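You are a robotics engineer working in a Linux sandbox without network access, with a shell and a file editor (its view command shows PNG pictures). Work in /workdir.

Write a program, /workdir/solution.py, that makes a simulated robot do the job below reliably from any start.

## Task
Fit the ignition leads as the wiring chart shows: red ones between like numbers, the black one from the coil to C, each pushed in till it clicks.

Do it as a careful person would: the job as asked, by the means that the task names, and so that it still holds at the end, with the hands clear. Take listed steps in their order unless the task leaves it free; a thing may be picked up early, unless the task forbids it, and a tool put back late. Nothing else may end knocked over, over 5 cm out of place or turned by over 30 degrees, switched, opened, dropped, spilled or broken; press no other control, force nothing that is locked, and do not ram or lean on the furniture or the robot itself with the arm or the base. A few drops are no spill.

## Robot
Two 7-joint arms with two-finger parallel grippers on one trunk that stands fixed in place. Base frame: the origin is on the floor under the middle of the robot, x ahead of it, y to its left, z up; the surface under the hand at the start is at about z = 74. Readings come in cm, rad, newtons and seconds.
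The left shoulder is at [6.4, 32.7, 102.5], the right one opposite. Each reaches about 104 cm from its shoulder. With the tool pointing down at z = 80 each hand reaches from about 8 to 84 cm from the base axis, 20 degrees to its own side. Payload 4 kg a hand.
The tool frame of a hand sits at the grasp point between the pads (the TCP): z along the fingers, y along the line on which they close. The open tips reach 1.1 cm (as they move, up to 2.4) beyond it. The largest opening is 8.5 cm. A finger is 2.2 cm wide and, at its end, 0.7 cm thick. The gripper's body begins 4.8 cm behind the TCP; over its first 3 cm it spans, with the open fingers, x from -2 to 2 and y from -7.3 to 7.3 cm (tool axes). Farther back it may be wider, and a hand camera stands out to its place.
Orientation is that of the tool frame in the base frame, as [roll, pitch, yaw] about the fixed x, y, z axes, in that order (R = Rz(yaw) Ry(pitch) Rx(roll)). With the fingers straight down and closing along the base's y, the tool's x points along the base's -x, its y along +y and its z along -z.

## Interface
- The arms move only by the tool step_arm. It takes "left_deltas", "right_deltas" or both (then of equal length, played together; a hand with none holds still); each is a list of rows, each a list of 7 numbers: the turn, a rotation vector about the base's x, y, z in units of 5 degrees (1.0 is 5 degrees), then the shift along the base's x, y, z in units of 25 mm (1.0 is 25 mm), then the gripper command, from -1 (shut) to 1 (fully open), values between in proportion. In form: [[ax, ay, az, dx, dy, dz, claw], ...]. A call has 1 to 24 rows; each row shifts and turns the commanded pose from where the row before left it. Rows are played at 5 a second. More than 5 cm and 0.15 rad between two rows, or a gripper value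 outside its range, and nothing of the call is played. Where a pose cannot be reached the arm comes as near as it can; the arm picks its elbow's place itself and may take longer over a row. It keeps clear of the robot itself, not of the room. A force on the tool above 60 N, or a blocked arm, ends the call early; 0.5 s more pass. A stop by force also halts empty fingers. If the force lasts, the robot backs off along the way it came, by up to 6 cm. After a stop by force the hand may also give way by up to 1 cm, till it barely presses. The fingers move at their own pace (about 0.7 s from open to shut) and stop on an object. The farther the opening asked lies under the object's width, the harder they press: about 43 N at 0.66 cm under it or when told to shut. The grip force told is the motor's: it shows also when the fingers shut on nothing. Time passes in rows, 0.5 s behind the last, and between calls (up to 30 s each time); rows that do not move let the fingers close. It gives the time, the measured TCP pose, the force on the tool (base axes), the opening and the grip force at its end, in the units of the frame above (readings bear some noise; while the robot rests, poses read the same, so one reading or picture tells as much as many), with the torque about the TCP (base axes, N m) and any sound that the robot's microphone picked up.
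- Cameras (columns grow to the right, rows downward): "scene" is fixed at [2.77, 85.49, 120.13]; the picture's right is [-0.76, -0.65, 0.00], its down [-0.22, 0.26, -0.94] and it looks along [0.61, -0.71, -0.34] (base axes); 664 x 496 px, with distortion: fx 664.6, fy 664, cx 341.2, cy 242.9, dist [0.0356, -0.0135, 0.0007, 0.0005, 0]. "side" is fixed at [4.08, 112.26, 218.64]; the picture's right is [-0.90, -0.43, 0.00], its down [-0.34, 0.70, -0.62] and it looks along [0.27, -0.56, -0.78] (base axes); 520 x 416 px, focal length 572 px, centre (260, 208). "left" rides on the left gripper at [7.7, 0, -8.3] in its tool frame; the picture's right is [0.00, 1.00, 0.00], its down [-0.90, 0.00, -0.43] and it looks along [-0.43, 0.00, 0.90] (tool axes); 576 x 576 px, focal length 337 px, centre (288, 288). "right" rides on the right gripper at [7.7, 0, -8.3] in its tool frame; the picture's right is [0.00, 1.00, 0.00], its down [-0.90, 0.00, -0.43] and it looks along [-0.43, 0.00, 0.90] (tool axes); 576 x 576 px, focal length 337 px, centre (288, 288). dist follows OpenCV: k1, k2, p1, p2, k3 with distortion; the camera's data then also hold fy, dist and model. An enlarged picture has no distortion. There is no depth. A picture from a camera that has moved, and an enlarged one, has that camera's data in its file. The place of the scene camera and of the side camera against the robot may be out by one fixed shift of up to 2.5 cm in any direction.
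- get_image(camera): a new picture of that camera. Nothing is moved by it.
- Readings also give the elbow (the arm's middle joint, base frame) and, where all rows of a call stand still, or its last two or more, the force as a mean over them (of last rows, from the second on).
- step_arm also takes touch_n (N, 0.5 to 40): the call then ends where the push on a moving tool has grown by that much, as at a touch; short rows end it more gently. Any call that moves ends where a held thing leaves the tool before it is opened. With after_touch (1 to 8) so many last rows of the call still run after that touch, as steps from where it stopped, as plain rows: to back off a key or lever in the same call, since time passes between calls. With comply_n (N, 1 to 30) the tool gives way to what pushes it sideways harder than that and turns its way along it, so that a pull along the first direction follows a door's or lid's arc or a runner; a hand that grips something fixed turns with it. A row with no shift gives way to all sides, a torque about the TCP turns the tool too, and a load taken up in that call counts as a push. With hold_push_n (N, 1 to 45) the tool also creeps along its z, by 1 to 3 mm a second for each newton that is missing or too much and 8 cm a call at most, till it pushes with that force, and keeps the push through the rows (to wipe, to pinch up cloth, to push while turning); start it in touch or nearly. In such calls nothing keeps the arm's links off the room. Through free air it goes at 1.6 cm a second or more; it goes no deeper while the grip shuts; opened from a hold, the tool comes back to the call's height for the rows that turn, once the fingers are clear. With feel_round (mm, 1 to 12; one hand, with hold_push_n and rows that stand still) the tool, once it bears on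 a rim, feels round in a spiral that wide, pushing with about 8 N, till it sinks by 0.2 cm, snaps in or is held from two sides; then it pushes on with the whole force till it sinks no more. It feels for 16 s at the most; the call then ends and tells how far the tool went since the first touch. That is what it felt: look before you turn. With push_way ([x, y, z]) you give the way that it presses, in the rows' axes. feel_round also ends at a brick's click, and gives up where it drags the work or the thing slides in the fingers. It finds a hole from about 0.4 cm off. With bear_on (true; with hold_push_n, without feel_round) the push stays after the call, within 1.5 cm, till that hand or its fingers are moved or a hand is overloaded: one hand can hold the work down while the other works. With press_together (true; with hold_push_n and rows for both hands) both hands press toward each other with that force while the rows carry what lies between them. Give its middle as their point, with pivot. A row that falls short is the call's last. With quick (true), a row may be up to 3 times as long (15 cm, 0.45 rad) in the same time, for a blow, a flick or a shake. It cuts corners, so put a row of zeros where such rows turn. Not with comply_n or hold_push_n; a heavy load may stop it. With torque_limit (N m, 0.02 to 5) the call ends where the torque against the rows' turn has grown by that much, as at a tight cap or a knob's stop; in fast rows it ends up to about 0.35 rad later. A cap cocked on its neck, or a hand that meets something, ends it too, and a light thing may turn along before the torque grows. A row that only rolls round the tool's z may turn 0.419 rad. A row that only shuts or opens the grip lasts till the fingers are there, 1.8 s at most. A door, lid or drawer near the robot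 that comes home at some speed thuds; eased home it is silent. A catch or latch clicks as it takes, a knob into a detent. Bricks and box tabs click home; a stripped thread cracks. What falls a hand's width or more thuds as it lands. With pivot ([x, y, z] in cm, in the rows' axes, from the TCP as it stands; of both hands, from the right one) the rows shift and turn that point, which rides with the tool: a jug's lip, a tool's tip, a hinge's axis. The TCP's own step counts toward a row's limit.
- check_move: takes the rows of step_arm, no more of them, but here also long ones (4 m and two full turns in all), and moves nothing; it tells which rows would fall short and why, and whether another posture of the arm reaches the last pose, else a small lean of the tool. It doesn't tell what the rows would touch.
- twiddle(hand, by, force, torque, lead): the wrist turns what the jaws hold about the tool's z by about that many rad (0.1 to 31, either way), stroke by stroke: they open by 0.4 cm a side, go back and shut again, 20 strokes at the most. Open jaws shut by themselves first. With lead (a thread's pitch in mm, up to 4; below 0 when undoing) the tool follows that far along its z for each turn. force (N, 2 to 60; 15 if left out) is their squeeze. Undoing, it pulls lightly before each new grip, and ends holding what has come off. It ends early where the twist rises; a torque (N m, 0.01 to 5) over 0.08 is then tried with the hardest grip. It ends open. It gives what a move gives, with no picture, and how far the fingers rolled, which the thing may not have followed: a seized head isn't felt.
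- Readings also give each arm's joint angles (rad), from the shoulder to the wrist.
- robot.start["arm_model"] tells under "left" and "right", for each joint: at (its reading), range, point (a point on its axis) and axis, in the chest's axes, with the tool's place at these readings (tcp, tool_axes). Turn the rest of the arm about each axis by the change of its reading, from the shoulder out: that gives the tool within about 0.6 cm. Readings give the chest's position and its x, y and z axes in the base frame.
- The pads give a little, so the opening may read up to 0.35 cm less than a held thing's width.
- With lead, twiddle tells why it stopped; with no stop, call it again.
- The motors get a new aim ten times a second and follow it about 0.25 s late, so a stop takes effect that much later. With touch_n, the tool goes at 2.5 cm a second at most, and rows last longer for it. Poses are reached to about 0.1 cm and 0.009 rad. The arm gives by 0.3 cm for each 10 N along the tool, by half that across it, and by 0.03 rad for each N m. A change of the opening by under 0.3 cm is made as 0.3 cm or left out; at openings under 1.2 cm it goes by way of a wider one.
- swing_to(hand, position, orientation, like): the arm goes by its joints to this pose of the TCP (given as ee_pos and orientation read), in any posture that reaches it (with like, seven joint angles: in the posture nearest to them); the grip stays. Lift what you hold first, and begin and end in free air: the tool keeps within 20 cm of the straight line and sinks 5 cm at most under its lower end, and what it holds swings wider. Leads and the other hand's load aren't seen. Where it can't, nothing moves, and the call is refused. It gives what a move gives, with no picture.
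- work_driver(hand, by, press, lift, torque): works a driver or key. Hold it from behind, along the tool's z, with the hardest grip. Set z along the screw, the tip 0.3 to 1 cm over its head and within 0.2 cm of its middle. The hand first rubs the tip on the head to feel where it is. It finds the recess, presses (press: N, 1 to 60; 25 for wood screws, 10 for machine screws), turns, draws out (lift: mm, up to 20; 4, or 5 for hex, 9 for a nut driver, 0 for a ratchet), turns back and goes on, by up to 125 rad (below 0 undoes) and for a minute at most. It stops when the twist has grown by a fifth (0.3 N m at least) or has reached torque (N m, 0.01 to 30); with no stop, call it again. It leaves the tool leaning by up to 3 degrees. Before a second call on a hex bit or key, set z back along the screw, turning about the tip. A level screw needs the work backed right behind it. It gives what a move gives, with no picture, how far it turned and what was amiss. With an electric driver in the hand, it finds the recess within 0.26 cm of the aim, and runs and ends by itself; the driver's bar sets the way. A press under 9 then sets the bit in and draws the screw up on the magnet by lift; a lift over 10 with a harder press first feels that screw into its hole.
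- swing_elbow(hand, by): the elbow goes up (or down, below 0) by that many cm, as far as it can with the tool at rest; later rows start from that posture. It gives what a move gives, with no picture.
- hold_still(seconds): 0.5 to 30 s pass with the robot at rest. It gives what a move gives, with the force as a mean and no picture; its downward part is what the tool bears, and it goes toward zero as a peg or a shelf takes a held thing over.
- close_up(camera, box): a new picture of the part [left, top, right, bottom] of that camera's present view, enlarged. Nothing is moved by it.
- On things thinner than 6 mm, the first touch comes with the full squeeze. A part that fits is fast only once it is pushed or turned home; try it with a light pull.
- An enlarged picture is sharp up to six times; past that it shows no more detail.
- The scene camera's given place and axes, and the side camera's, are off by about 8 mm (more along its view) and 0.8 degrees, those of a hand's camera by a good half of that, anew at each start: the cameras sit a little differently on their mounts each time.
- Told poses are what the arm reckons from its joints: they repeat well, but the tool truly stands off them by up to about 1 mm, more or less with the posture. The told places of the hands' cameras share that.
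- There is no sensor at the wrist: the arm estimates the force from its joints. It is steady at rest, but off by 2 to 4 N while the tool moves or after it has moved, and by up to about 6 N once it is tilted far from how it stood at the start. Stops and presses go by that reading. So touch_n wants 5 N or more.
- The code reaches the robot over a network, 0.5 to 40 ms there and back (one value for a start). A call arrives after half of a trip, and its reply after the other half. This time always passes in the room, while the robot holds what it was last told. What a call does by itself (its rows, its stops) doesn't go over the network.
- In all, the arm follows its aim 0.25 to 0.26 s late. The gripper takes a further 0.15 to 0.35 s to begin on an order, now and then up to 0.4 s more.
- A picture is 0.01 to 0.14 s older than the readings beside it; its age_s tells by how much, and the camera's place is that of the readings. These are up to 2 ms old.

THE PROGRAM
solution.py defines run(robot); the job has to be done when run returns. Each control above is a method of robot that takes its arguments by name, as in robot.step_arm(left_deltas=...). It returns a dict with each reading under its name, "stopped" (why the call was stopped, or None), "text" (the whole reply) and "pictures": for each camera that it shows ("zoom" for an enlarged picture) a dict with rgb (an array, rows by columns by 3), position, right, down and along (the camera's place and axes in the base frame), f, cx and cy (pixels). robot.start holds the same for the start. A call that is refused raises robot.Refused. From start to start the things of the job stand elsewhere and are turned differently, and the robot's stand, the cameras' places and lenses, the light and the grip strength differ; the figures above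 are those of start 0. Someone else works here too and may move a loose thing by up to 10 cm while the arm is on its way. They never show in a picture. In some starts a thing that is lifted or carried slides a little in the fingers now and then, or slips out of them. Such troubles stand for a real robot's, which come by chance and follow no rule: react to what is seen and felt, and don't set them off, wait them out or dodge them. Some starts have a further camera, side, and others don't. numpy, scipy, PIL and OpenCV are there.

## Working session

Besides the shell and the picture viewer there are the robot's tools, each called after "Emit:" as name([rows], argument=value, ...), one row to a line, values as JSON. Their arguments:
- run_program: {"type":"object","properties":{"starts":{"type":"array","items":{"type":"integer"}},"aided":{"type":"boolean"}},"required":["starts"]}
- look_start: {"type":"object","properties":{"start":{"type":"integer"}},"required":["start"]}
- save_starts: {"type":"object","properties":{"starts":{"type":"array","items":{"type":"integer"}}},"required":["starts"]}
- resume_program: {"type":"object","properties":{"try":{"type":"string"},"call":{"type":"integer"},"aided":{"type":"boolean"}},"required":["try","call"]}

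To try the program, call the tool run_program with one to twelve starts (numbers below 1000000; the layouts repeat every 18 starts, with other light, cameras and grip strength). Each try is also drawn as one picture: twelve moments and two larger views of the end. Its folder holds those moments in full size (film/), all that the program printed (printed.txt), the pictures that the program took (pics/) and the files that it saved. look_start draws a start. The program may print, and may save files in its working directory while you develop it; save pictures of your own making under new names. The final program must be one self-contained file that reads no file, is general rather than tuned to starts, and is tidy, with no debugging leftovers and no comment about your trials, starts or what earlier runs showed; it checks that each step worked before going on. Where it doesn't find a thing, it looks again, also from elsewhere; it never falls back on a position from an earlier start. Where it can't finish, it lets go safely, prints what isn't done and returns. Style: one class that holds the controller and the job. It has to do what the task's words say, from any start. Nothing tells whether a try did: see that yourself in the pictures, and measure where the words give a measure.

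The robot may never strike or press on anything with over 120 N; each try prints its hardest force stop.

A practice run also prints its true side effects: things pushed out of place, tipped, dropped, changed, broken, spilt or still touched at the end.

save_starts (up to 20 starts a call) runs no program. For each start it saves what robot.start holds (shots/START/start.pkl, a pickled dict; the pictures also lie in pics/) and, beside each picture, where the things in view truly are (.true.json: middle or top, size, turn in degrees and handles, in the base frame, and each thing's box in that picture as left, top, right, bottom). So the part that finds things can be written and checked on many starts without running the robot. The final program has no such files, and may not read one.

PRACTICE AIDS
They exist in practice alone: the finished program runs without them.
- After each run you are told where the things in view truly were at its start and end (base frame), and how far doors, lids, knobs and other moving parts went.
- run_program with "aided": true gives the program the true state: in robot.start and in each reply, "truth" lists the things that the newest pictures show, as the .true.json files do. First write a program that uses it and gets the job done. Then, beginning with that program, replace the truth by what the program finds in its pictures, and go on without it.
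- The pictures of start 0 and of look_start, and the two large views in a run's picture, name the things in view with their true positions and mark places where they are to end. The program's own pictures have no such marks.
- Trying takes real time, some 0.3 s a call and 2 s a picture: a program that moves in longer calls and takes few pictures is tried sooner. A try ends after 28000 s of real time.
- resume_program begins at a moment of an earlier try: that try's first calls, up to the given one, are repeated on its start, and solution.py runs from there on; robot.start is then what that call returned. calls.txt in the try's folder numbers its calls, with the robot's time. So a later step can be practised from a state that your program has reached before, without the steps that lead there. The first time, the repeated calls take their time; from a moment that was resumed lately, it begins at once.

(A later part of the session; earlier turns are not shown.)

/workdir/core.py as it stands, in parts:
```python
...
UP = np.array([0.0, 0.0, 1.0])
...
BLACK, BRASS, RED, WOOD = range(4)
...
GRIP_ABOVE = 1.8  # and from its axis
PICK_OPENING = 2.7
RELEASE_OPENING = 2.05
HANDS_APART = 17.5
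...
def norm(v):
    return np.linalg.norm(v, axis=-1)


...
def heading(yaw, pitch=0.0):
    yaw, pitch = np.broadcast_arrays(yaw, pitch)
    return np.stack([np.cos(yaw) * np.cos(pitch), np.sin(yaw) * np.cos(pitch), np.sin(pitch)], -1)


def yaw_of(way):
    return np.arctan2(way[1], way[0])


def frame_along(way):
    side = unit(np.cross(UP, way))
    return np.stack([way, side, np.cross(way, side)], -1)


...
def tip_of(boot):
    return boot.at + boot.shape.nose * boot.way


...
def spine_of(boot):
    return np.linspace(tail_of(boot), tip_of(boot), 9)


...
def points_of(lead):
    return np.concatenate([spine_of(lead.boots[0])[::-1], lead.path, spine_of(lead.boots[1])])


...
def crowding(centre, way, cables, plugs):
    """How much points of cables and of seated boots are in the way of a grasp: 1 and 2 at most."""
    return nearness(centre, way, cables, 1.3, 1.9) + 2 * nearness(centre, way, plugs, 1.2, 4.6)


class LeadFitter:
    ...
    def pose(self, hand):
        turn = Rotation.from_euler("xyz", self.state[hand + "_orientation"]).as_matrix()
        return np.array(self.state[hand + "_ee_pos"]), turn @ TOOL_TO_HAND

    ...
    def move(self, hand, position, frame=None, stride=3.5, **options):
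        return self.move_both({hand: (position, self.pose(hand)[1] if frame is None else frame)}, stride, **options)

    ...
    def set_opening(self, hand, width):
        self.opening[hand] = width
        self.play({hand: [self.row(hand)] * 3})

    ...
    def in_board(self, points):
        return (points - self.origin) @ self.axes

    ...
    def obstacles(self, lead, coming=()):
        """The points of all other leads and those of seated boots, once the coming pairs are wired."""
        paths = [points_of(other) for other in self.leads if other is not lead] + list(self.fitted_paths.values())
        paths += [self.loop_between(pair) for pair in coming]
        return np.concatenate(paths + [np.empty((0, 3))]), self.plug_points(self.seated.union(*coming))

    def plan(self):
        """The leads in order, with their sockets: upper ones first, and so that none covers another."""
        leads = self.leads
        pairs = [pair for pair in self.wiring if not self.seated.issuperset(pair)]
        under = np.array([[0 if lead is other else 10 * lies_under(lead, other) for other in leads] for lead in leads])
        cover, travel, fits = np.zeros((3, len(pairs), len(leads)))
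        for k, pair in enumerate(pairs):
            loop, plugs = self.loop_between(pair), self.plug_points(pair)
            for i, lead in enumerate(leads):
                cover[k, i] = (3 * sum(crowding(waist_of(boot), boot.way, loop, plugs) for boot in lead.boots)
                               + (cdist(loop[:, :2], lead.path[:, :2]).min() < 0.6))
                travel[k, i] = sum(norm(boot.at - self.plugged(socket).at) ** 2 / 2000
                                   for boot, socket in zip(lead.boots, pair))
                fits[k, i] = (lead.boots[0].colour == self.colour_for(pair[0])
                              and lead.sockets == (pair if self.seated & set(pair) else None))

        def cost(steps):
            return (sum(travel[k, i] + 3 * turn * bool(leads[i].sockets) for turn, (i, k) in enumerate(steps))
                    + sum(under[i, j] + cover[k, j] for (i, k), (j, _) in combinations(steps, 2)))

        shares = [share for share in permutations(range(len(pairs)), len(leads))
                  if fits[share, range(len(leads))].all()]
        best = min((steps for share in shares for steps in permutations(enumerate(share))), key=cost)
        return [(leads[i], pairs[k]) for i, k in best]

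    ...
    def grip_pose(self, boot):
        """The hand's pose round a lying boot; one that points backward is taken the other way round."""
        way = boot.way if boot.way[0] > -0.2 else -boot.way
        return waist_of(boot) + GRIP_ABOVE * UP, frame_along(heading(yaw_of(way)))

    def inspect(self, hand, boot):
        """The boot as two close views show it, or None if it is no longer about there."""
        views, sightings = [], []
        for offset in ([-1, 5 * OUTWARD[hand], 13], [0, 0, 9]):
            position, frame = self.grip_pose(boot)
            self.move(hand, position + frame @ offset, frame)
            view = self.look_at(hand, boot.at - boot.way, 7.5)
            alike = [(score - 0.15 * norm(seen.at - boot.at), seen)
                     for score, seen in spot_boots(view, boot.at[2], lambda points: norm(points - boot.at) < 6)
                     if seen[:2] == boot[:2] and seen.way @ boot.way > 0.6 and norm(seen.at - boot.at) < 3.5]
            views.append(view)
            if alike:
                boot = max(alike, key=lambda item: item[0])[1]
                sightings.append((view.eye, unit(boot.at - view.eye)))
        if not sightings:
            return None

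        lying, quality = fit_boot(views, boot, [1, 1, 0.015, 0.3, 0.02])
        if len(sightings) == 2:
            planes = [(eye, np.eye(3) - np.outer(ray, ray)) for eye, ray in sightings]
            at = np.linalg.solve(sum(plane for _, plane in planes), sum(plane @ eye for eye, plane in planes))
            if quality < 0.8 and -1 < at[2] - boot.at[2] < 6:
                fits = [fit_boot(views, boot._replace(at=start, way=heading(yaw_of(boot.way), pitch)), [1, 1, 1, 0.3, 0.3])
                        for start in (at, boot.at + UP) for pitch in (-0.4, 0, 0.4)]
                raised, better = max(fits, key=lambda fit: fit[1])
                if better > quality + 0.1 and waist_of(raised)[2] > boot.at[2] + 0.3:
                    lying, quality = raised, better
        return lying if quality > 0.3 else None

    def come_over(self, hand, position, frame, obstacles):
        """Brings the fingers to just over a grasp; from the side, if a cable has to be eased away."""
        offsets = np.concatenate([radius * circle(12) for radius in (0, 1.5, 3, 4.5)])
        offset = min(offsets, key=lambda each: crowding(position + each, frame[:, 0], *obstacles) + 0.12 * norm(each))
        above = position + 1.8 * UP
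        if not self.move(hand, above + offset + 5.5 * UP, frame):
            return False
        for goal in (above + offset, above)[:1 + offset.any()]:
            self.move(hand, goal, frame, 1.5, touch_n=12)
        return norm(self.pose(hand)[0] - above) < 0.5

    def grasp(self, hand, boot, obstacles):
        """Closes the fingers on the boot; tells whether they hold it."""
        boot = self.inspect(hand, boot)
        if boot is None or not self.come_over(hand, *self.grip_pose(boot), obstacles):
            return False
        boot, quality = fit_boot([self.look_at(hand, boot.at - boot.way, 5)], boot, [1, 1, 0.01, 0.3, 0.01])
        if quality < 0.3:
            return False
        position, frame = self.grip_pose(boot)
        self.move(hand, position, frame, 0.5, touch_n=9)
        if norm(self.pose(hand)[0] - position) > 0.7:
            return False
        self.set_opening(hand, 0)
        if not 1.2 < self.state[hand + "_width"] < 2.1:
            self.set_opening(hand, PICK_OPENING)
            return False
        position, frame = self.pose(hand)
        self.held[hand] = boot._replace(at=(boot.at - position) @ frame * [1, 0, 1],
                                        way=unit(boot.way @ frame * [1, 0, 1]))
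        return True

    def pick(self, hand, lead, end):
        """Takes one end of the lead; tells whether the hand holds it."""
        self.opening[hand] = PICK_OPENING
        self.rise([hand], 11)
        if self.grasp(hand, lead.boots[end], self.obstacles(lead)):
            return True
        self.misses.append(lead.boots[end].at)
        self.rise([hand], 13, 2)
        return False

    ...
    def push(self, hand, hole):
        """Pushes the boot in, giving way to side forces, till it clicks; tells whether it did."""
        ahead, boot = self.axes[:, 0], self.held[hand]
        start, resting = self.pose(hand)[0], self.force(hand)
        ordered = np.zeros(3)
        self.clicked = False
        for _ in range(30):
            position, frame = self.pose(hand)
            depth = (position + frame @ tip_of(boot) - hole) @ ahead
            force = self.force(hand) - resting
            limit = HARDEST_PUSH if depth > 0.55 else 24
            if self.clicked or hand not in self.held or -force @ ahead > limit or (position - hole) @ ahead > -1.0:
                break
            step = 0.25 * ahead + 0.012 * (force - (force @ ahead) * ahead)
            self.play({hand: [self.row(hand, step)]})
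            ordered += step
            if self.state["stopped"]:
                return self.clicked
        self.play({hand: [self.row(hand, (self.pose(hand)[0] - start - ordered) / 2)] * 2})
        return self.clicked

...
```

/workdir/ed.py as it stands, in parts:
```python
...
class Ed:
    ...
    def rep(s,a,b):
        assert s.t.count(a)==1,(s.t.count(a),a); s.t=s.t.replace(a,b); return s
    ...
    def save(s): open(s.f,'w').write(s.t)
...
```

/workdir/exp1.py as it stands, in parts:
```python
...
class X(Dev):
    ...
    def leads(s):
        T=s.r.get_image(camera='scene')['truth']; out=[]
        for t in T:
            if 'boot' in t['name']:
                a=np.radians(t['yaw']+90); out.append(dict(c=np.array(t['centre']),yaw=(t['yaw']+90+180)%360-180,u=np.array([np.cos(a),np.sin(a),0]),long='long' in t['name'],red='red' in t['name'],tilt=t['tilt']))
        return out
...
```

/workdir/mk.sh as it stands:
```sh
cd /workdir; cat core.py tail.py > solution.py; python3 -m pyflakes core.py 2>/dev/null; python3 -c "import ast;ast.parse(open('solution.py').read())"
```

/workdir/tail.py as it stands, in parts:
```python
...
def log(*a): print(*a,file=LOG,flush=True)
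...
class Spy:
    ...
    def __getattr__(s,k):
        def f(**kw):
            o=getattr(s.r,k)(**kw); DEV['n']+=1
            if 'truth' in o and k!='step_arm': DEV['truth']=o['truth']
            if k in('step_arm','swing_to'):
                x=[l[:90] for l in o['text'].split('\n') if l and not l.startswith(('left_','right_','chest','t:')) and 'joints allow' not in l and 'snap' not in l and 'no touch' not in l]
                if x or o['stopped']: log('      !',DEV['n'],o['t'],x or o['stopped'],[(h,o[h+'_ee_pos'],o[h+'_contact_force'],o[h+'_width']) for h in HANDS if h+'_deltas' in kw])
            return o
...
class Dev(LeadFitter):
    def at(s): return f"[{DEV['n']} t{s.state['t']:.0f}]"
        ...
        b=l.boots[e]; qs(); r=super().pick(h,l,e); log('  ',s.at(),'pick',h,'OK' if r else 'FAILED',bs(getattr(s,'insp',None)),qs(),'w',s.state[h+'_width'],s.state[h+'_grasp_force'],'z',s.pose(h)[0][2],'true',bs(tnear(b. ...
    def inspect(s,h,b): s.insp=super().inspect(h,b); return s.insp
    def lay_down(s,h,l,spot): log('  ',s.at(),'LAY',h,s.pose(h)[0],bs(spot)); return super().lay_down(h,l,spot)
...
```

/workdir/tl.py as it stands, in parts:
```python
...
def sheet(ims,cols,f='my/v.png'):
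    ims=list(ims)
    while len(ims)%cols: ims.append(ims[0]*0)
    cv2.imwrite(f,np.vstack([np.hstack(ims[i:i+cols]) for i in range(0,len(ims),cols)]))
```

```bash
cd /workdir && grep -v 'stops so far: [0-9]*.\]' runs/012_start7/log.txt | sed 's/  */ /g' | awk '/\[2[4-9][0-9] t/,0' | cut -c1-260 | head -60
```

```text
 [240 t260] push ok hole [ -0.01 -20.24 -0.02] maxF 23 end [ 2.01 -0. 0.01] [ 0. -0.2 -0.3] 0.0:1 0.2:3 0.6:2 0.6:3 0.7:8 1.1:4 1.3:7 1.3:10 1.4:13 1.4:16 1.5:22 1.5:23 2.0:18 2.0:-0
[253 t268] survey 0 boots 4 leads 2 seated 6
[253 t268] plan d9 h38 S[50.96 -6.09 74.85] y15 p0 L[ 54.18 -16.32 74.85] y15 p0 crowd [0.01 0. ] under 0.0
 [262 t283] pick right OK S[ 59.71 -12.38 74.85] y2 p-0 [0.94, 0.78] w 1.56 31.0 z 76.66 true S[ 59.65 -12.47 74.8 ] y2 p0
 [262 t283] LAY right [ 58.18 -12.37 76.66] S[59.55 -9.21 74.85] y23 p0
[278 t295] survey 0 boots 4 leads 2 seated 6
[278 t295] plan d9 h38 S[50.96 -6.09 74.85] y15 p0 L[ 54.18 -16.32 74.85] y15 p0 crowd [0.01 0. ] under 0.0
 [288 t310] pick left OK S[50.92 -6.25 74.84] y15 p-0 [0.95, 0.73] w 1.56 30.4 z 76.7 true S[50.82 -6.28 74.8 ] y15 p0
 ! 289 311.3 ['stopped in row 6 (left hand): the held thing left the tool; the commanded pose is now the '] [('left', [49.47, -6.56, 82.67], [-0.2, -0.3, -1.3], 0.0)]
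[300 t317] survey 0 boots 4 leads 2 seated 6
[300 t317] plan d9 h38 S[51.36 -6.09 74.85] y15 p0 L[ 54.18 -16.32 74.85] y15 p0 crowd [0.96 0. ] under 0.0
 [311 t336] pick left OK S[51.36 -6.33 74.84] y13 p0 [0.72, 0.95, 0.97, 0.97, 0.42, 0.99, 0.97, 0.75] w 1.56 30.7 z 76.58 true S[51.33 -6.41 74.8 ] y13 p0
 [322 t351] pick right OK L[ 54.1 -16.73 74.87] y-7 p-2 [0.89, 0.94] w 1.67 30.5 z 76.75 true L[ 54.09 -16.76 74.85] y-7 p-2
 [327 t359] grip ok S[ 1.48 0. -1.75] y-0 p0 -> S[ 1.52 0.02 -1.79] y-0 p-0 [1.0] true S[ 1.43 0.02 -1.75] y0 p-0
 [340 t369] push ok hole [-0.03 -8.94 -0.04] maxF 22 end [ 1.32 -0. -0. ] [-3. -0.8 -3.9] 0.1:0 0.2:3 0.4:6 0.4:9 0.4:12 0.7:12 0.8:16 0.9:19 0.9:22 1.3:20 1.3:3
 [346 t376] grip ok L[ 1.9 0. -1.88] y-0 p-2 -> L[ 1.91 0.03 -1.91] y-0 p-2 [0.98] true L[ 1.88 0.03 -1.95] y0 p-2
 [364 t390] push ok hole [ -0.01 -38.23 -0.02] maxF 31 end [ 2.05 0.03 -0.14] [-0.9 0.5 -2.1] 0.1:-0 0.3:1 0.5:2 0.7:6 0.8:7 1.2:3 1.3:7 1.3:12 1.3:16 1.4:18 1.4:22 1.5:25 1.5:29 1.6:31 2.0:28 2.0:1
[377 t397] survey 0 boots 2 leads 1 seated 8
[377 t397] plan d6 h32 S[59.76 -9.29 74.85] y15 p0 L[ 60.24 -23.6 74.85] y0 p0 crowd [0. 0.] under 0.0
 [387 t415] pick left OK S[59.65 -9.5 74.84] y14 p1 [0.74, 0.84, 0.83, 0.83, 0.28, 0.52, 0.85, 0.8] w 1.56 30.9 z 76.71 true S[59.52 -9.49 74.8 ] y14 p0
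 [398 t429] pick right OK L[ 60.2 -23.92 74.85] y-10 p0 [0.89, 0.91] w 1.63 30.8 z 76.7 true L[ 60.18 -24.05 74.8 ] y-11 p0
 ! 399 430.8 ['heard: thud', 'stopped in row 7 (right hand): the held thing left the tool; the commanded pose is now the'] [('left', [58.07, -6.1, 85.99], [0.7, -0.3, -1.8], 1.56), ('right', [58.43, -23.64, 85.99], [-1.8, -0.5, -0.9], 0.0)]
 [399 t431] LAY left [58.07 -6.1 85.99] S[58.55 -8.21 74.85] y0 p0
 ! 400 431.7 ['stopped in row 1 (right hand): the held thing left the tool; the commanded pose is now the'] [('right', [58.44, -23.61, 87.88], [-2.0, -0.7, -1.0], 0.0)]
[417 t448] survey 0 boots 2 leads 1 seated 8
[417 t448] plan d6 h32 S[58.99 -7.84 74.85] y7 p0 L[ 62.24 -20. 74.85] y0 p0 crowd [0. 2.] under 0.0
 [417 t448] TOW L[ 62.24 -20. 74.85] y0 p0 0
[437 t472] survey 0 boots 2 leads 1 seated 8
[437 t472] plan d6 h32 S[58.6 -8.4 74.85] y0 p0 L[ 55.62 -21.04 74.85] y-8 p0 crowd [0. 0.] under 0.0
 [446 t485] pick right OK L[ 55.42 -21.21 74.85] y-7 p-0 [0.84, 0.82] w 1.56 30.9 z 76.64 true L[ 55.39 -21.26 74.8 ] y-7 p0
 [457 t500] pick left OK S[57.74 -8.62 74.87] y14 p-1 [0.79, 0.86, 0.84, 0.84, 0.39, 0.84, 0.84, 0.8] w 1.67 31.3 z 76.73 true S[57.62 -8.59 74.8 ] y14 p0
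 [462 t509] grip ok S[ 1.58 0. -1.87] y-0 p-1 -> S[ 1.6 -0. -1.89] y-0 p-1 [0.91] true S[ 1.53 0.01 -1.86] y0 p-0
 [474 t519] push ok hole [-0.02 -5.94 -0.02] maxF 14 end [ 1.31 -0.02 -0.02] [-2.5 -1.5 -1.2] 0.0:0 0.2:1 0.4:4 0.4:7 0.7:7 0.8:10 0.9:13 1.1:13 1.3:14 1.3:2
 [480 t526] grip ok L[ 1.84 -0. -1.79] y-0 p0 -> L[ 1.87 0.01 -1.77] y0 p4 [1.0] true L[ 1.76 -0.09 -1.77] y-1 p4
 [494 t537] push ok hole [ -0.02 -32.23 -0.03] maxF 16 end [2.03 0.01 0. ] [-3.7 -0.5 0.7] 0.1:0 0.3:0 0.5:1 0.7:4 1.0:2 1.2:4 1.3:6 1.4:10 1.5:13 1.6:16 2.0:12 2.0:4
[507 t544] survey 0 boots 0 leads 0 seated 10
[507 t544] END seated 10
```

```bash
cd /workdir && ls runs/012_start1/ runs/012_start1/film | head -60; ls runs/012_start1/pics | tail -5; sed -n 224,234p runs/012_start1/calls.txt | cut -c1-150; cat sv.py; cat tl.py; cat ed.py
```

```text
runs/012_start1/:
calls.txt
film
film.png
log.txt
pics
printed.txt
s0026.jpg
s0026.pkl
s0100.jpg
s0100.pkl
s0178.jpg
s0178.pkl
s0216.jpg
s0216.pkl
s0326.jpg
s0326.pkl
s0345.jpg
s0345.pkl
s0365.jpg
s0365.pkl
s0374.jpg
s0374.pkl
s0394.jpg
s0394.pkl
s0415.jpg
s0415.pkl
s0453.jpg
s0453.pkl
s0528.jpg
s0528.pkl
s0554.jpg
s0554.pkl
s0628.jpg
s0628.pkl
solution.py

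runs/012_start1/film:
00_0s.png
01_41s.png
02_68s.png
03_95s.png
04_124s.png
05_156s.png
06_194s.png
07_243s.png
08_300s.png
09_397s.png
10_491s.png
11_599s.png
671_zoom.png
672_zoom.json
672_zoom.png
673_zoom.json
673_zoom.png
224 225.6 s close_up
225 227.0 s step_arm
226 228.5 s step_arm
227 230.4 s step_arm
228 232.3 s step_arm
229 234.9 s step_arm
230 234.9 s close_up
231 236.0 s step_arm
232 236.9 s step_arm
233 237.7 s step_arm
234 238.4 s step_arm
import sys,glob,cv2,numpy as np
from tl import sheet
d=glob.glob('runs/'+sys.argv[1])[0]; fs=sorted(glob.glob(d+'/s*.jpg')); idx=[int(i) for i in sys.argv[2:]] or range(min(len(fs),6))
sheet([cv2.resize(cv2.imread(fs[i]),None,fx=.62,fy=.62,interpolation=cv2.INTER_AREA) for i in idx],2)
import pickle,numpy as np,cv2
from core import *
np.set_printoptions(precision=2,suppress=True,linewidth=200)
def V(d): return View(**d)._replace(rgb=d['rgb'].astype(np.float32))
def bgr(v): return np.ascontiguousarray(np.clip(v.rgb,0,255).astype(np.uint8)[::-1,::-1,::-1])
def tboots(T):
    out=[]
    for t in T:
        if 'boot' in t['name']:
            u=heading(np.radians(t['yaw']+90),np.radians(t['tilt']-90)); sh=LONG if 'long' in t['name'] else SHORT
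            out.append(Boot(sh,RED if 'red' in t['name'] else BLACK,np.array(t['centre'])+[0,0,.03]+u*(sh.body-sh.nose)/2,u))
    return out
def sheet(ims,cols,f='my/v.png'):
    ims=list(ims)
    while len(ims)%cols: ims.append(ims[0]*0)
    cv2.imwrite(f,np.vstack([np.hstack(ims[i:i+cols]) for i in range(0,len(ims),cols)]))
import re
class Ed:
    def __init__(s,f='core.py'): s.f=f; s.t=open(f).read()
    def rep(s,a,b):
        assert s.t.count(a)==1,(s.t.count(a),a); s.t=s.t.replace(a,b); return s
    def span(s,name):
        m=list(re.finditer(r'^( *)def '+name+r'\(',s.t,re.M)); assert m,name; m=m[0]; ind=len(m.group(1))
        e=re.compile(r'\n\n+(?= {0,%d}\S)'%ind).search(s.t,m.end()); return m.start(),(e.start()+1 if e else len(s.t))
    def fn(s,name,new):
        a,b=s.span(name); s.t=s.t[:a]+new.strip('\n')+'\n'+s.t[b:]; return s
    def save(s): open(s.f,'w').write(s.t)
if __name__=='__main__':
    import sys
    e=Ed()
    for n in sys.argv[1:]: a,b=e.span(n); print(e.t[a:b])
```

```bash
cd /workdir && ls runs/012_start1/pics | grep png | awk -F_ '$1>215 && $1<360' | tr '\n' ' '; python3 -c "
import json,glob
for f in sorted(glob.glob('runs/012_start1/pics/2[3-9]*.json')):
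    d=json.load(open(f)); print(f[-13:], d.get('position'), d.get('f'))
"
```

```text
216_zoom.png 235_zoom.png 236_zoom.png 237_zoom.png 238_zoom.png 239_zoom.png 240_zoom.png 241_zoom.png 242_zoom.png 245_zoom.png 247_zoom.png 251_zoom.png 258_zoom.png 287_zoom.png 315_zoom.png 352_zoom.png 353_zoom.png 354_zoom.png 355_zoom.png 356_zoom.png 357_zoom.png 358_zoom.png 359_zoom.png 235_zoom.json [24.78, 22.75, 121.15] 673.7
236_zoom.json [24.77, 22.75, 121.15] 673.7
237_zoom.json [24.77, 22.75, 121.15] 673.7
238_zoom.json [24.77, 22.75, 121.15] 673.7
239_zoom.json [24.91, -11.32, 121.28] 673.7
240_zoom.json [24.92, -11.32, 121.28] 673.7
241_zoom.json [24.92, -11.32, 121.28] 673.7
242_zoom.json [24.92, -11.32, 121.28] 673.7
245_zoom.json [36.15, 27.74, 97.98] 965.3
247_zoom.json [33.57, 22.94, 93.94] 805.1
251_zoom.json [33.13, 22.86, 86.77] 832.7
258_zoom.json [36.95, 21.8, 89.11] 785.5
287_zoom.json [36.97, 21.85, 89.12] 782.3
```

```bash
cd /workdir && cat > pv.py <<'E'
import sys,cv2,glob
from tl import sheet
d='runs/'+sys.argv[1]; ims=[]
for a in sys.argv[2:]:
    f=glob.glob(f'{d}/film/{a[1:]}_*.png')[0] if a[0]=='f' else glob.glob(f'{d}/pics/{int(a):03d}_*.png')[0]
    im=cv2.imread(f); im=im if a[0]=='f' else im[::-1,::-1]
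    ims.append(cv2.resize(im,(int(480*im.shape[1]/im.shape[0]),480),interpolation=cv2.INTER_AREA))
sheet(ims,len(ims) if len(ims)<4 else (len(ims)+1)//2)
E
python3 pv.py 012_start1 258 287 f07
```

```text
(no output)
```

View /workdir/my/v.png

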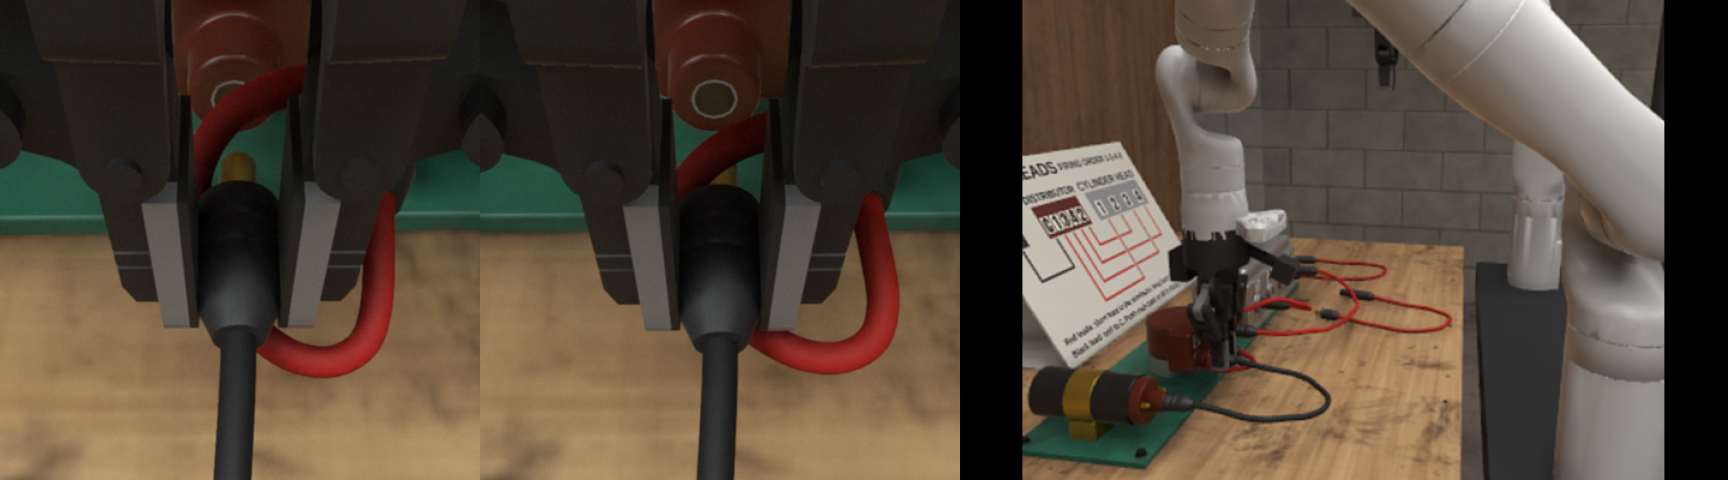

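```bash
cd /workdir && python3 sv.py 012_start1 0 1 2 3 4 13; grep -v 'stops so far: [0-9]*.\]' runs/012_start1/log.txt | sed 's/  */ /g' | head -20 | cut -c1-170
```

```text
board [50.17 21.68 79. ] [49.53 21.74 79. ] 0.04 ['d3h20', 'd6h32', 'd9h38', 'd12h26', 'c11d0'] [array([ 0.09, 0.18, -0.18, 0.28, -0.16, 0.28]), array([ 0.01, -0.32, -0.1
[26 t37] survey 0 boots 11 leads 5 seated 0
[26 t37] plan d9 h38 S[41.76 9.49 74.85] y-15 p0 L[37.98 -1.08 74.85] y-15 p0 crowd [0. 0.] under 0.0
 [36 t50] pick right OK L[38.21 -1.25 74.88] y-18 p-1 [0.89, 0.93] w 1.56 29.7 z 76.74 true L[38.14 -1.2 74.8 ] y-18 p0
 [47 t64] pick left OK S[41.8 9.88 74.88] y5 p-3 [0.63, 0.7, 0.73, 0.73, 0.39, 0.79, 0.74, 0.8] w 1.68 29.8 z 76.7 true S[41.75 9.99 74.8 ] y6 p0
 [52 t71] grip ok S[ 1.5 -0. -1.82] y-0 p-3 -> S[ 1.52 0.03 -1.86] y-0 p0 [0.98] true S[ 1.44 0.01 -1.89] y-1 p-0
 [64 t80] push ok hole [-0.01 -8.94 -0.01] maxF 16 end [1.21 0. 0.02] [-2.5 0.2 0.8] 0.1:1 0.2:1 0.4:4 0.4:8 0.7:8 0.8:12 0.8:15 0.9:16 1.2:13 1.2:2
 [70 t87] grip ok L[ 1.85 -0. -1.87] y0 p-0 -> L[ 1.92 0. -1.92] y0 p0 [0.95] true L[ 1.93 0.01 -1.99] y0 p-0
 [87 t99] push ok hole [ -0.01 -38.3 -0.02] maxF 22 end [1.94 0.04 0.04] [-3. 0.7 -1.7] -0.0:1 0.2:3 0.5:2 0.5:5 0.6:8 0.7:10 1.2:5 1.3:8 1.3:11 1.4:14 1.5:18 1.5:22 1.8:
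[100 t106] survey 0 boots 9 leads 4 seated 2
[100 t106] plan d3 h20 S[39.2 26.2 74.85] y0 p0 L[39.44 15.6 74.85] y0 p0 crowd [0. 0.] under 0.0
 [109 t118] pick left OK S[39.1 26.3 74.84] y1 p-1 [0.89, 0.83] w 1.56 30.5 z 76.7 true S[38.95 26.31 74.8 ] y1 p0
 [120 t131] pick right OK L[39.26 15.21 74.87] y-19 p-0 [0.97, 0.96] w 1.68 29.8 z 76.61 true L[39.13 15.18 74.8 ] y-19 p0
 [125 t139] grip ok S[ 1.5 -0. -1.87] y-0 p-1 -> S[ 1.49 -0. -1.92] y0 p-1 [1.0] true S[ 1.48 0.04 -1.93] y0 p-1
 [137 t148] push ok hole [-0.02 -2.98 -0.03] maxF 14 end [1.29 0.02 0.02] [-2.9 1. 1. ] 0.1:1 0.2:4 0.3:5 0.5:5 0.7:8 0.7:9 0.8:11 1.1:11 1.3:14 1.3:3
 [145 t156] grip ok L[ 1.89 -0. -1.76] y-0 p0 -> L[ 1.89 -0.03 -1.76] y0 p0 [1.0] true L[ 1.89 -0.01 -1.8 ] y-0 p-1
 [165 t171] push ok hole [ 0.01 -20.25 0.01] maxF 34 end [ 2.01 -0. -0.08] [-2.2 1. -4.6] 0.1:0 0.3:0 0.5:2 0.6:5 0.6:8 0.6:11 1.3:5 1.3:9 1.3:12 1.4:16 1.5:19 1.4:20 1.5
[178 t178] survey 0 boots 6 leads 3 seated 4
[178 t178] plan c11 d0 K[37.99 31.24 74.85] y-8 p0 K[36.79 20.24 74.85] y-8 p0 crowd [0. 0.] under 0.0
 [187 t190] pick left OK K[38.06 31.38 74.84] y-6 p1 [0.61, 0.99, 0.98, 0.98, 0.33, 0.98, 0.98, 0.84] w 1.56 29.4 z 76.62 true K[37.94 31.4 74.8 ] y-7 p0
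```

View /workdir/my/v.png

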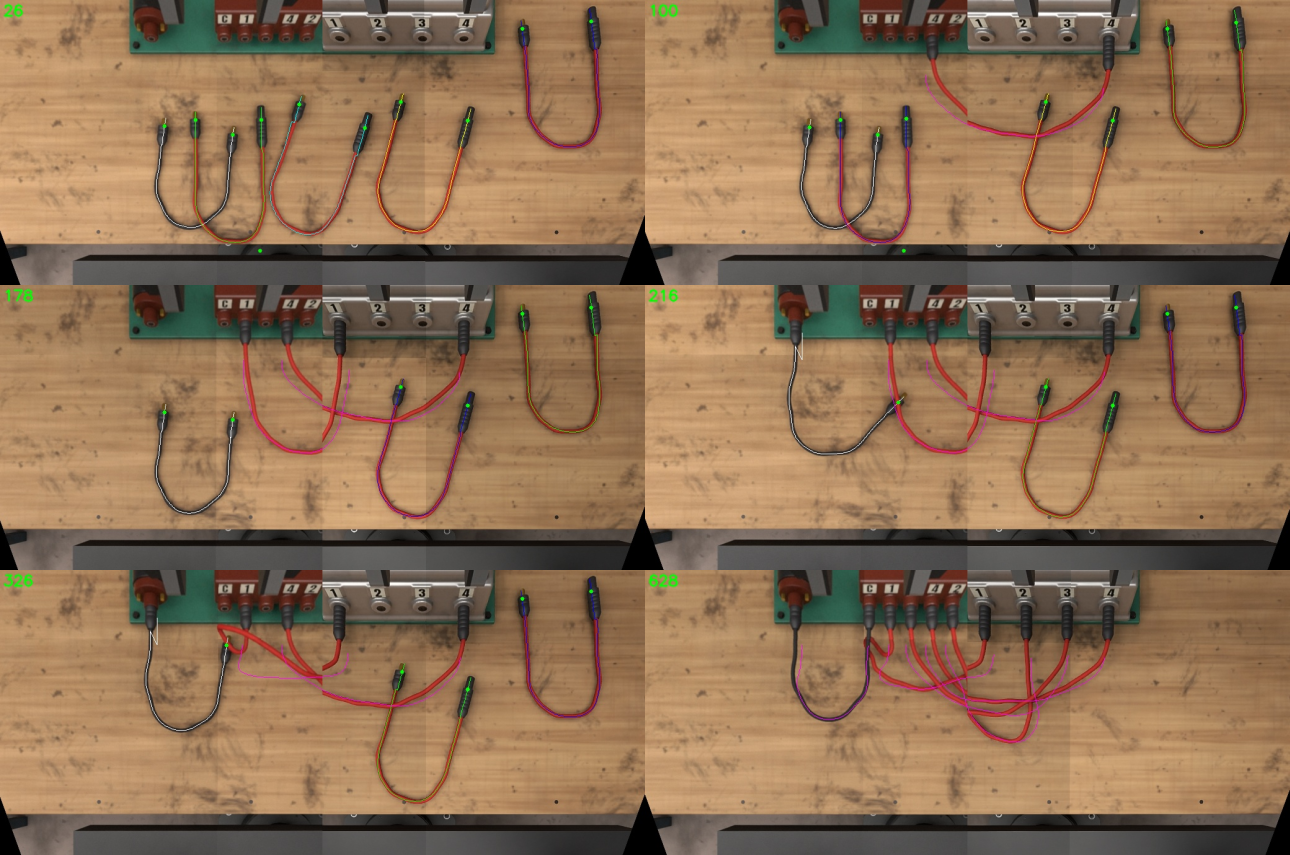

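```bash
cd /workdir && python3 sv.py 012_start10 0 1 2 3 4 5 6 7; grep -v 'push ok\|grip ok' runs/012_start10/log.txt | sed 's/  */ /g' | sed -n '2,60p' | cut -c1-150
```

```text
[26 t40] survey 0 boots 10 leads 5 seated 0
[26 t40] plan d9 h38 S[ 46.13 -11.35 74.85] y-53 p0 L[ 38.12 -18.86 74.85] y-53 p0 crowd [0. 0.] under 1.0
 [35 t51] pick right OK L[ 38.13 -18.86 74.87] y-49 p-3 [0.96, 0.95] w 1.61 31.0 z 76.76 true L[ 38.17 -18.86 74.83] y-48 p-3
 ! 45 65.5 ['stopped in row 4 (left hand): the force on the tool changed by as much as was asked; the c'] [('left', [46.27, -9.89, 77.82], [-0.7, 0.5,
 [46 t68] pick left FAILED S[ 47.61 -10.28 74.85] y-20 p0 [0.96, 0.92] w 2.76 0.0 z 91.9 true S[ 47.59 -10.3 74.91] y-21 p1
 [46 t68] LAY right [ 36.93 -25.58 83.42] L[ 35.49 -23.22 74.85] y-23 p0
[64 t84] survey 0 boots 11 leads 5 seated 0
[64 t84] plan d9 h38 S[43.51 6.86 74.85] y23 p0 L[46.82 -7.56 74.85] y7 p0 crowd [0. 1.] under 0.8
 ! 73 95.7 ['stopped in row 4 (right hand): the force on the tool changed by as much as was asked; the '] [('right', [44.85, -7.87, 77.75], [0.2, 0.6,
 [74 t98] pick right FAILED L[46.73 -7.64 74.88] y8 p-3 [0.91, 0.94] w 2.69 0.0 z 92.0 true L[46.78 -7.6 74.83] y9 p-3
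[83 t100] survey 0 boots 10 leads 5 seated 0
[83 t100] plan d9 h38 S[43.71 6.66 74.85] y23 p0 L[46.62 -7.56 74.85] y7 p0 crowd [0. 1.] under 1.0
 [83 t100] TOW L[46.62 -7.56 74.85] y7 p0 1
[104 t123] survey 0 boots 15 leads 5 seated 0
[104 t123] plan d12 h26 S[42.16 4.11 74.85] y15 p0 L[42.42 -8.96 74.85] y7 p0 crowd [0. 1.] under 1.0
 ! 113 135.0 ['stopped in row 4 (right hand): the force on the tool changed by as much as was asked; the '] [('right', [40.35, -9.23, 77.32], [0.0, 1.
 [114 t136] pick right OK L[42.35 -9.05 74.87] y9 p-3 [0.89, 0.93] w 1.56 30.7 z 77.3 true L[42.38 -9.07 74.83] y10 p-3
 [125 t149] pick left OK S[41.77 3.89 74.86] y24 p-2 [0.9, 0.94] w 1.68 31.2 z 76.7 true S[41.67 3.96 74.89] y25 p-1
 [151 t175] grip BAD L[ 1.9 0. -2.43] y0 p-4 -> L[ 1.97 -0.01 -2.49] y0 p-3 [0.98] true L[ 1.99 0.06 -2.48] y0 p-3
 [152 t177] LAY right [48.51 -9.45 86.12] L[48.49 -9.21 74.85] y0 p0
 ! 154 182.0 ['stopped in row 10 (right hand): the force on the tool changed by as much as was asked; the'] [('right', [46.56, -9.19, 77.3], [1.7, 0.8
[167 t188] survey 0 boots 9 leads 5 seated 1
[167 t188] plan d12 h26 S[54.48 4.79 79. ] y0 p0 L[ 48.98 -10.68 74.85] y-15 p0 crowd [2. 0.] under 1.0
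 [176 t200] pick right OK L[ 49.06 -10.58 74.85] y-16 p-4 [0.96, 0.96] w 1.63 30.9 z 76.79 true L[ 49.05 -10.54 74.81] y-15 p-4
[213 t228] survey 0 boots 8 leads 4 seated 2
[213 t228] plan d3 h20 S[48.79 22.44 74.85] y-8 p0 L[46.82 11.56 74.85] y-8 p0 crowd [0. 0.] under 0.0
 [223 t243] pick right OK L[46.93 11.49 74.83] y-9 p0 [0.98, 0.99] w 1.56 30.9 z 76.65 true L[46.88 11.5 74.8 ] y-9 p0
 [234 t257] pick left OK S[48.48 22.95 74.86] y15 p-1 [0.91, 0.83] w 1.68 30.9 z 76.66 true S[48.52 22.92 74.9 ] y15 p0
[289 t303] survey 0 boots 6 leads 3 seated 4
[289 t303] plan c11 d0 K[54.64 43.6 74.85] y-30 p0 K[48.64 34.2 74.85] y-30 p0 crowd [0. 0.] under 0.0
 [298 t316] pick left OK K[48.62 34.13 74.83] y-32 p-0 [0.94, 0.95] w 1.56 31.0 z 76.67 true K[48.62 34.15 74.8 ] y-32 p0
[326 t337] survey 0 boots 5 leads 3 seated 5
[326 t337] plan c11 d0 K[48.04 32.2 74.85] y30 p0 K[54.48 16.79 79. ] y0 p0 crowd [0. 2.07] under 0.0
 [335 t351] pick left OK K[47.95 32.06 74.85] y30 p-1 [0.93, 0.95] w 1.68 31.2 z 76.66 true K[47.94 32.02 74.8 ] y30 p0
[365 t375] survey 0 boots 4 leads 2 seated 6
[365 t375] plan d6 h32 S[ 46.05 -14.25 74.85] y-45 p0 L[ 35.12 -23.99 74.85] y-60 p0 crowd [0. 0.] under 0.0
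 [374 t386] pick right OK L[ 35.05 -23.89 74.81] y-58 p1 [0.96, 1.0] w 1.56 31.0 z 76.52 true L[ 34.99 -23.9 74.8 ] y-58 p0
 [385 t400] pick left OK S[ 46.49 -14.21 74.85] y-41 p-6 [0.88, 0.85] w 1.68 30.5 z 76.75 true S[ 46.5 -14.07 74.88] y-34 p-8
[435 t442] survey 0 boots 2 leads 1 seated 8
[435 t442] plan d9 h38 S[ 40.36 -26.69 74.85] y15 p0 L[ 43.78 -37.32 74.85] y15 p0 crowd [0. 0.] under 0.0
 [445 t459] pick left OK S[ 40.48 -26.68 74.84] y17 p-0 [0.95, 0.83] w 1.56 31.0 z 76.68 true S[ 40.41 -26.64 74.8 ] y18 p0
 [456 t473] pick right OK L[ 44.01 -37.92 74.87] y-5 p-0 [0.93, 0.99] w 1.68 30.7 z 76.61 true L[ 44. -37.91 74.8 ] y-5 p0
[508 t516] survey 0 boots 0 leads 0 seated 10
[508 t516] END seated 10
```

View /workdir/my/v.png

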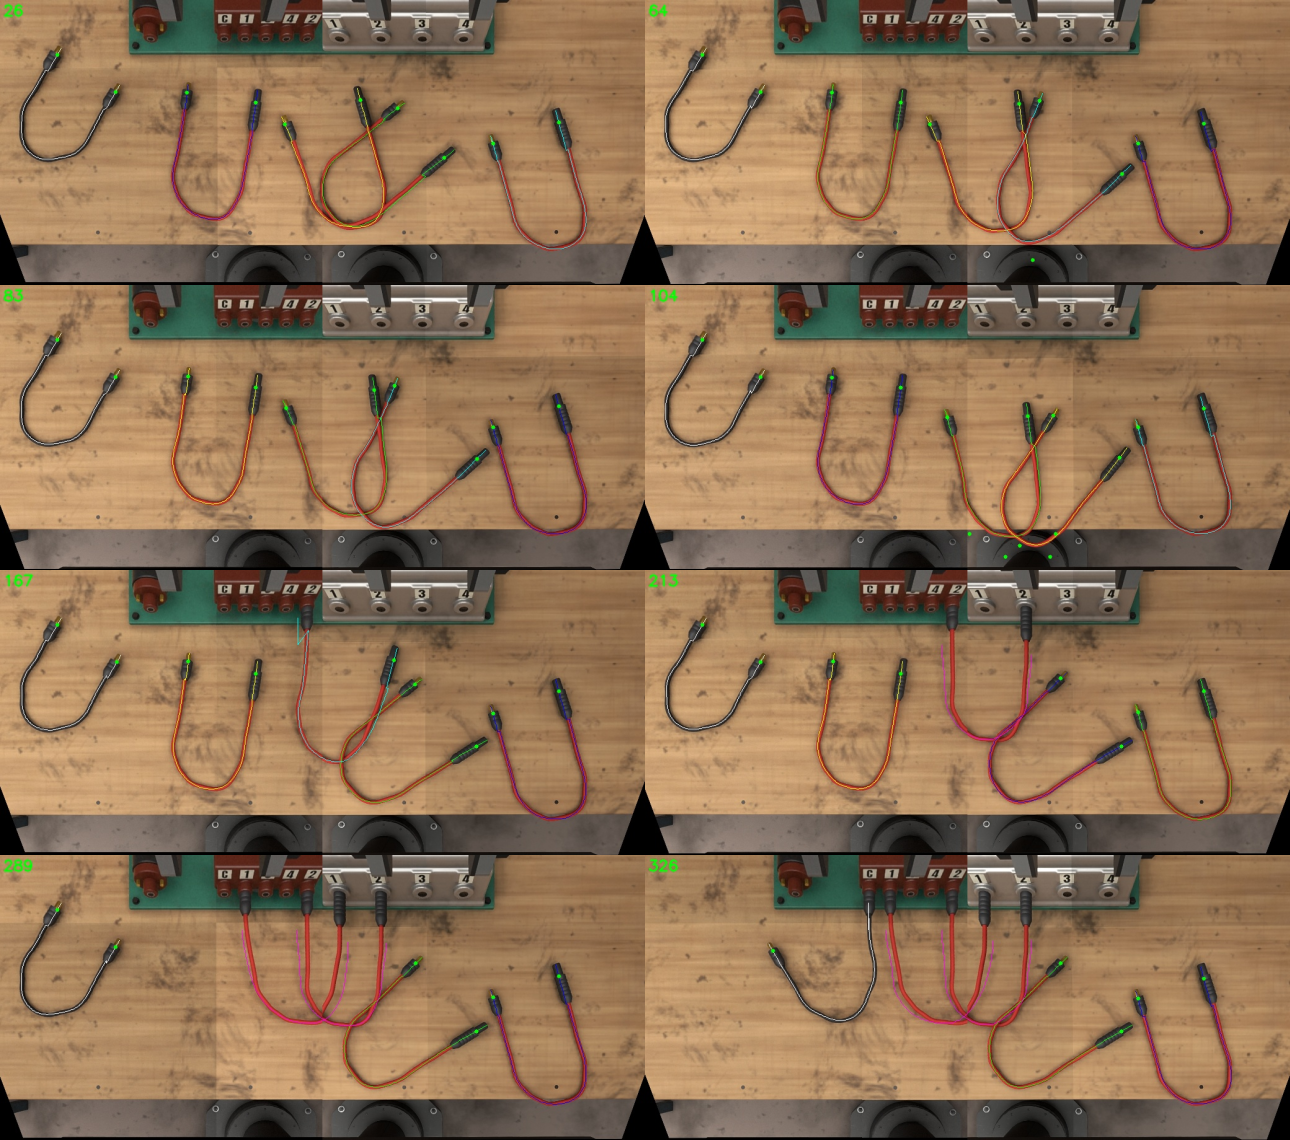

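```bash
cd /workdir && cp core.py core_012.py && cat > e1.py <<'E'
from ed import Ed
e=Ed()
e.rep('''        position, frame = self.grip_pose(boot)
        self.move(hand, position, frame, 0.5, touch_n=9)
        if norm(self.pose(hand)[0] - position) > 0.7:
            return False
        self.set_opening(hand, 0)
        if not 1.2''','''        if not self.straddle(hand, *self.grip_pose(boot), obstacles):
            return False
        self.set_opening(hand, 0)
        if not 1.2''')
e.rep('''        if quality < 0.3:
            return False
        if not self.straddle(hand, *self.grip_pose(boot), obstacles):
''','''        if quality < 0.3 or not self.straddle(hand, *self.grip_pose(boot), obstacles):
''')
e.rep('''    def grasp(self, hand, boot, obstacles):''','''    def straddle(self, hand, position, frame, obstacles):
        """Lowers the fingers round a boot; where other leads are in their way, slides them in along it."""
        def cost(start):
            return crowding(start, frame[:, 0], *obstacles) + 0.12 * norm(start - position)

        starts = [position + along * frame[:, 0] for along in (-5, -3.5, -2, 2, 3.5, 5)]
        starts = [position] + [start for start in starts if self.in_board(start)[0] < -3]
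        for start in sorted(starts, key=cost)[:3]:
            if norm((start - self.pose(hand)[0])[:2]) > 1.2:
                self.move(hand, np.r_[self.pose(hand)[0][:2], position[2] + HOVER], frame)
                self.move(hand, start + HOVER * UP, frame, 1.5, touch_n=12)
            self.move(hand, start, frame, 0.5, touch_n=9)
            if norm(self.pose(hand)[0] - start) < 0.5:
                if start is not position:
                    self.move(hand, position, frame, 0.5, touch_n=12)
                return norm(self.pose(hand)[0] - position) < 0.7
        return False

    def draw_clear(self, hand, cables):
        """Draws the held boot back along the bench from under any cable that lies across its nose."""
        position, frame = self.pose(hand)
        boot = self.held[hand]
        way, length = heading(yaw_of(frame @ boot.way)), abs(tip_of(boot)[0]) + 1.2
        along, across, _ = ((cables - position) @ frame_along(way)).T
        crossings = along[(abs(across) < 1.0) & (along > -1.5) & (along < length)]
        if len(crossings):
            self.move(hand, position - (length - crossings.min()) * way + 0.3 * UP, frame, 1, touch_n=10)

    def grasp(self, hand, boot, obstacles):''')
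e.rep('''        above = position + 1.8 * UP
''','''        above = position + HOVER * UP
''')
e.rep('''PICK_OPENING = 2.7
''','''HOVER = 1.8  # this far over a grasp, the fingers pass over a lying boot
PICK_OPENING = 2.7
''')
e.rep('''        if self.grasp(hand, lead.boots[end], self.obstacles(lead)):
            return True
''','''        obstacles = self.obstacles(lead)
        if self.grasp(hand, lead.boots[end], obstacles):
            self.draw_clear(hand, obstacles[0])
            return hand in self.held
''')
e.rep('''        paths = [points_of(other) for other in self.leads if other is not lead] + list(self.fitted_paths.values())
''','''        others = [other for other in self.leads if other is not lead]
        paths = [points_of(other) for other in others] + list(self.fitted_paths.values())
        paths += [spine_of(boot) + flank * np.cross(UP, boot.way)
                  for other in others for boot in other.boots for flank in (-0.6, 0.6)]
''')
e.rep('''sum(travel[k, i] + 3 * turn * bool(leads[i].sockets) for turn, (i, k) in enumerate(steps))''','''sum(travel[k, i] + turn * urgency[i] for turn, (i, k) in enumerate(steps))''')
e.rep('''        cover, travel, fits = np.zeros''','''        urgency = [3 if lead.sockets else 0.2 * (lead.boots[0].colour == BLACK) for lead in leads]
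        cover, travel, fits = np.zeros''')
e.rep("for _ in range(30):\n                self.survey","for _ in range(45):\n                self.survey")
e.save()
t=Ed('tail.py')
t.rep("'no touch' not in l]","'no touch' not in l and 'stops so far' not in l]")
t.rep("    def inspect(s,h,b)","""    def draw_clear(s,h,c):
        p=s.pose(h)[0]; super().draw_clear(h,c); d=norm(s.pose(h)[0]-p)
        if d>.05: log('  ',s.at(),'DRAW %.1f'%d)
    def straddle(s,h,p,F,o):
        n=DEV['n']; r=super().straddle(h,p,F,o)
        if DEV['n']>n+1: log('  ',s.at(),'SLIDE',DEV['n']-n,r,'crowd %.1f'%crowding(p,F[:,0],*o))
        return r
    def inspect(s,h,b)""")
t.save()
E
python3 e1.py && sh mk.sh && cat > lg.sh <<'E'
# anomalies of a run: sh lg.sh 012 [maxlines] [width]
for d in /workdir/runs/$1*; do echo "== $(basename $d) $(tail -1 $d/log.txt)"; grep -E 'FAILED|BAD|MISSED|LAY|TOW|DRAW|SLIDE|!|survey [1-9]|Error|line [0-9]|under (0\.[3-9]|[1-9])' $d/log.txt | sed 's/  */ /g; s/; the c[a-z ]*//; s/stopped in row [0-9]* //; s/the force on the tool changed by as much as was asked/touch/; s/ 74.85//g' | cut -c1-${3:-140} | (head -${2:-14}); done
E
```

```text
(no output)
```

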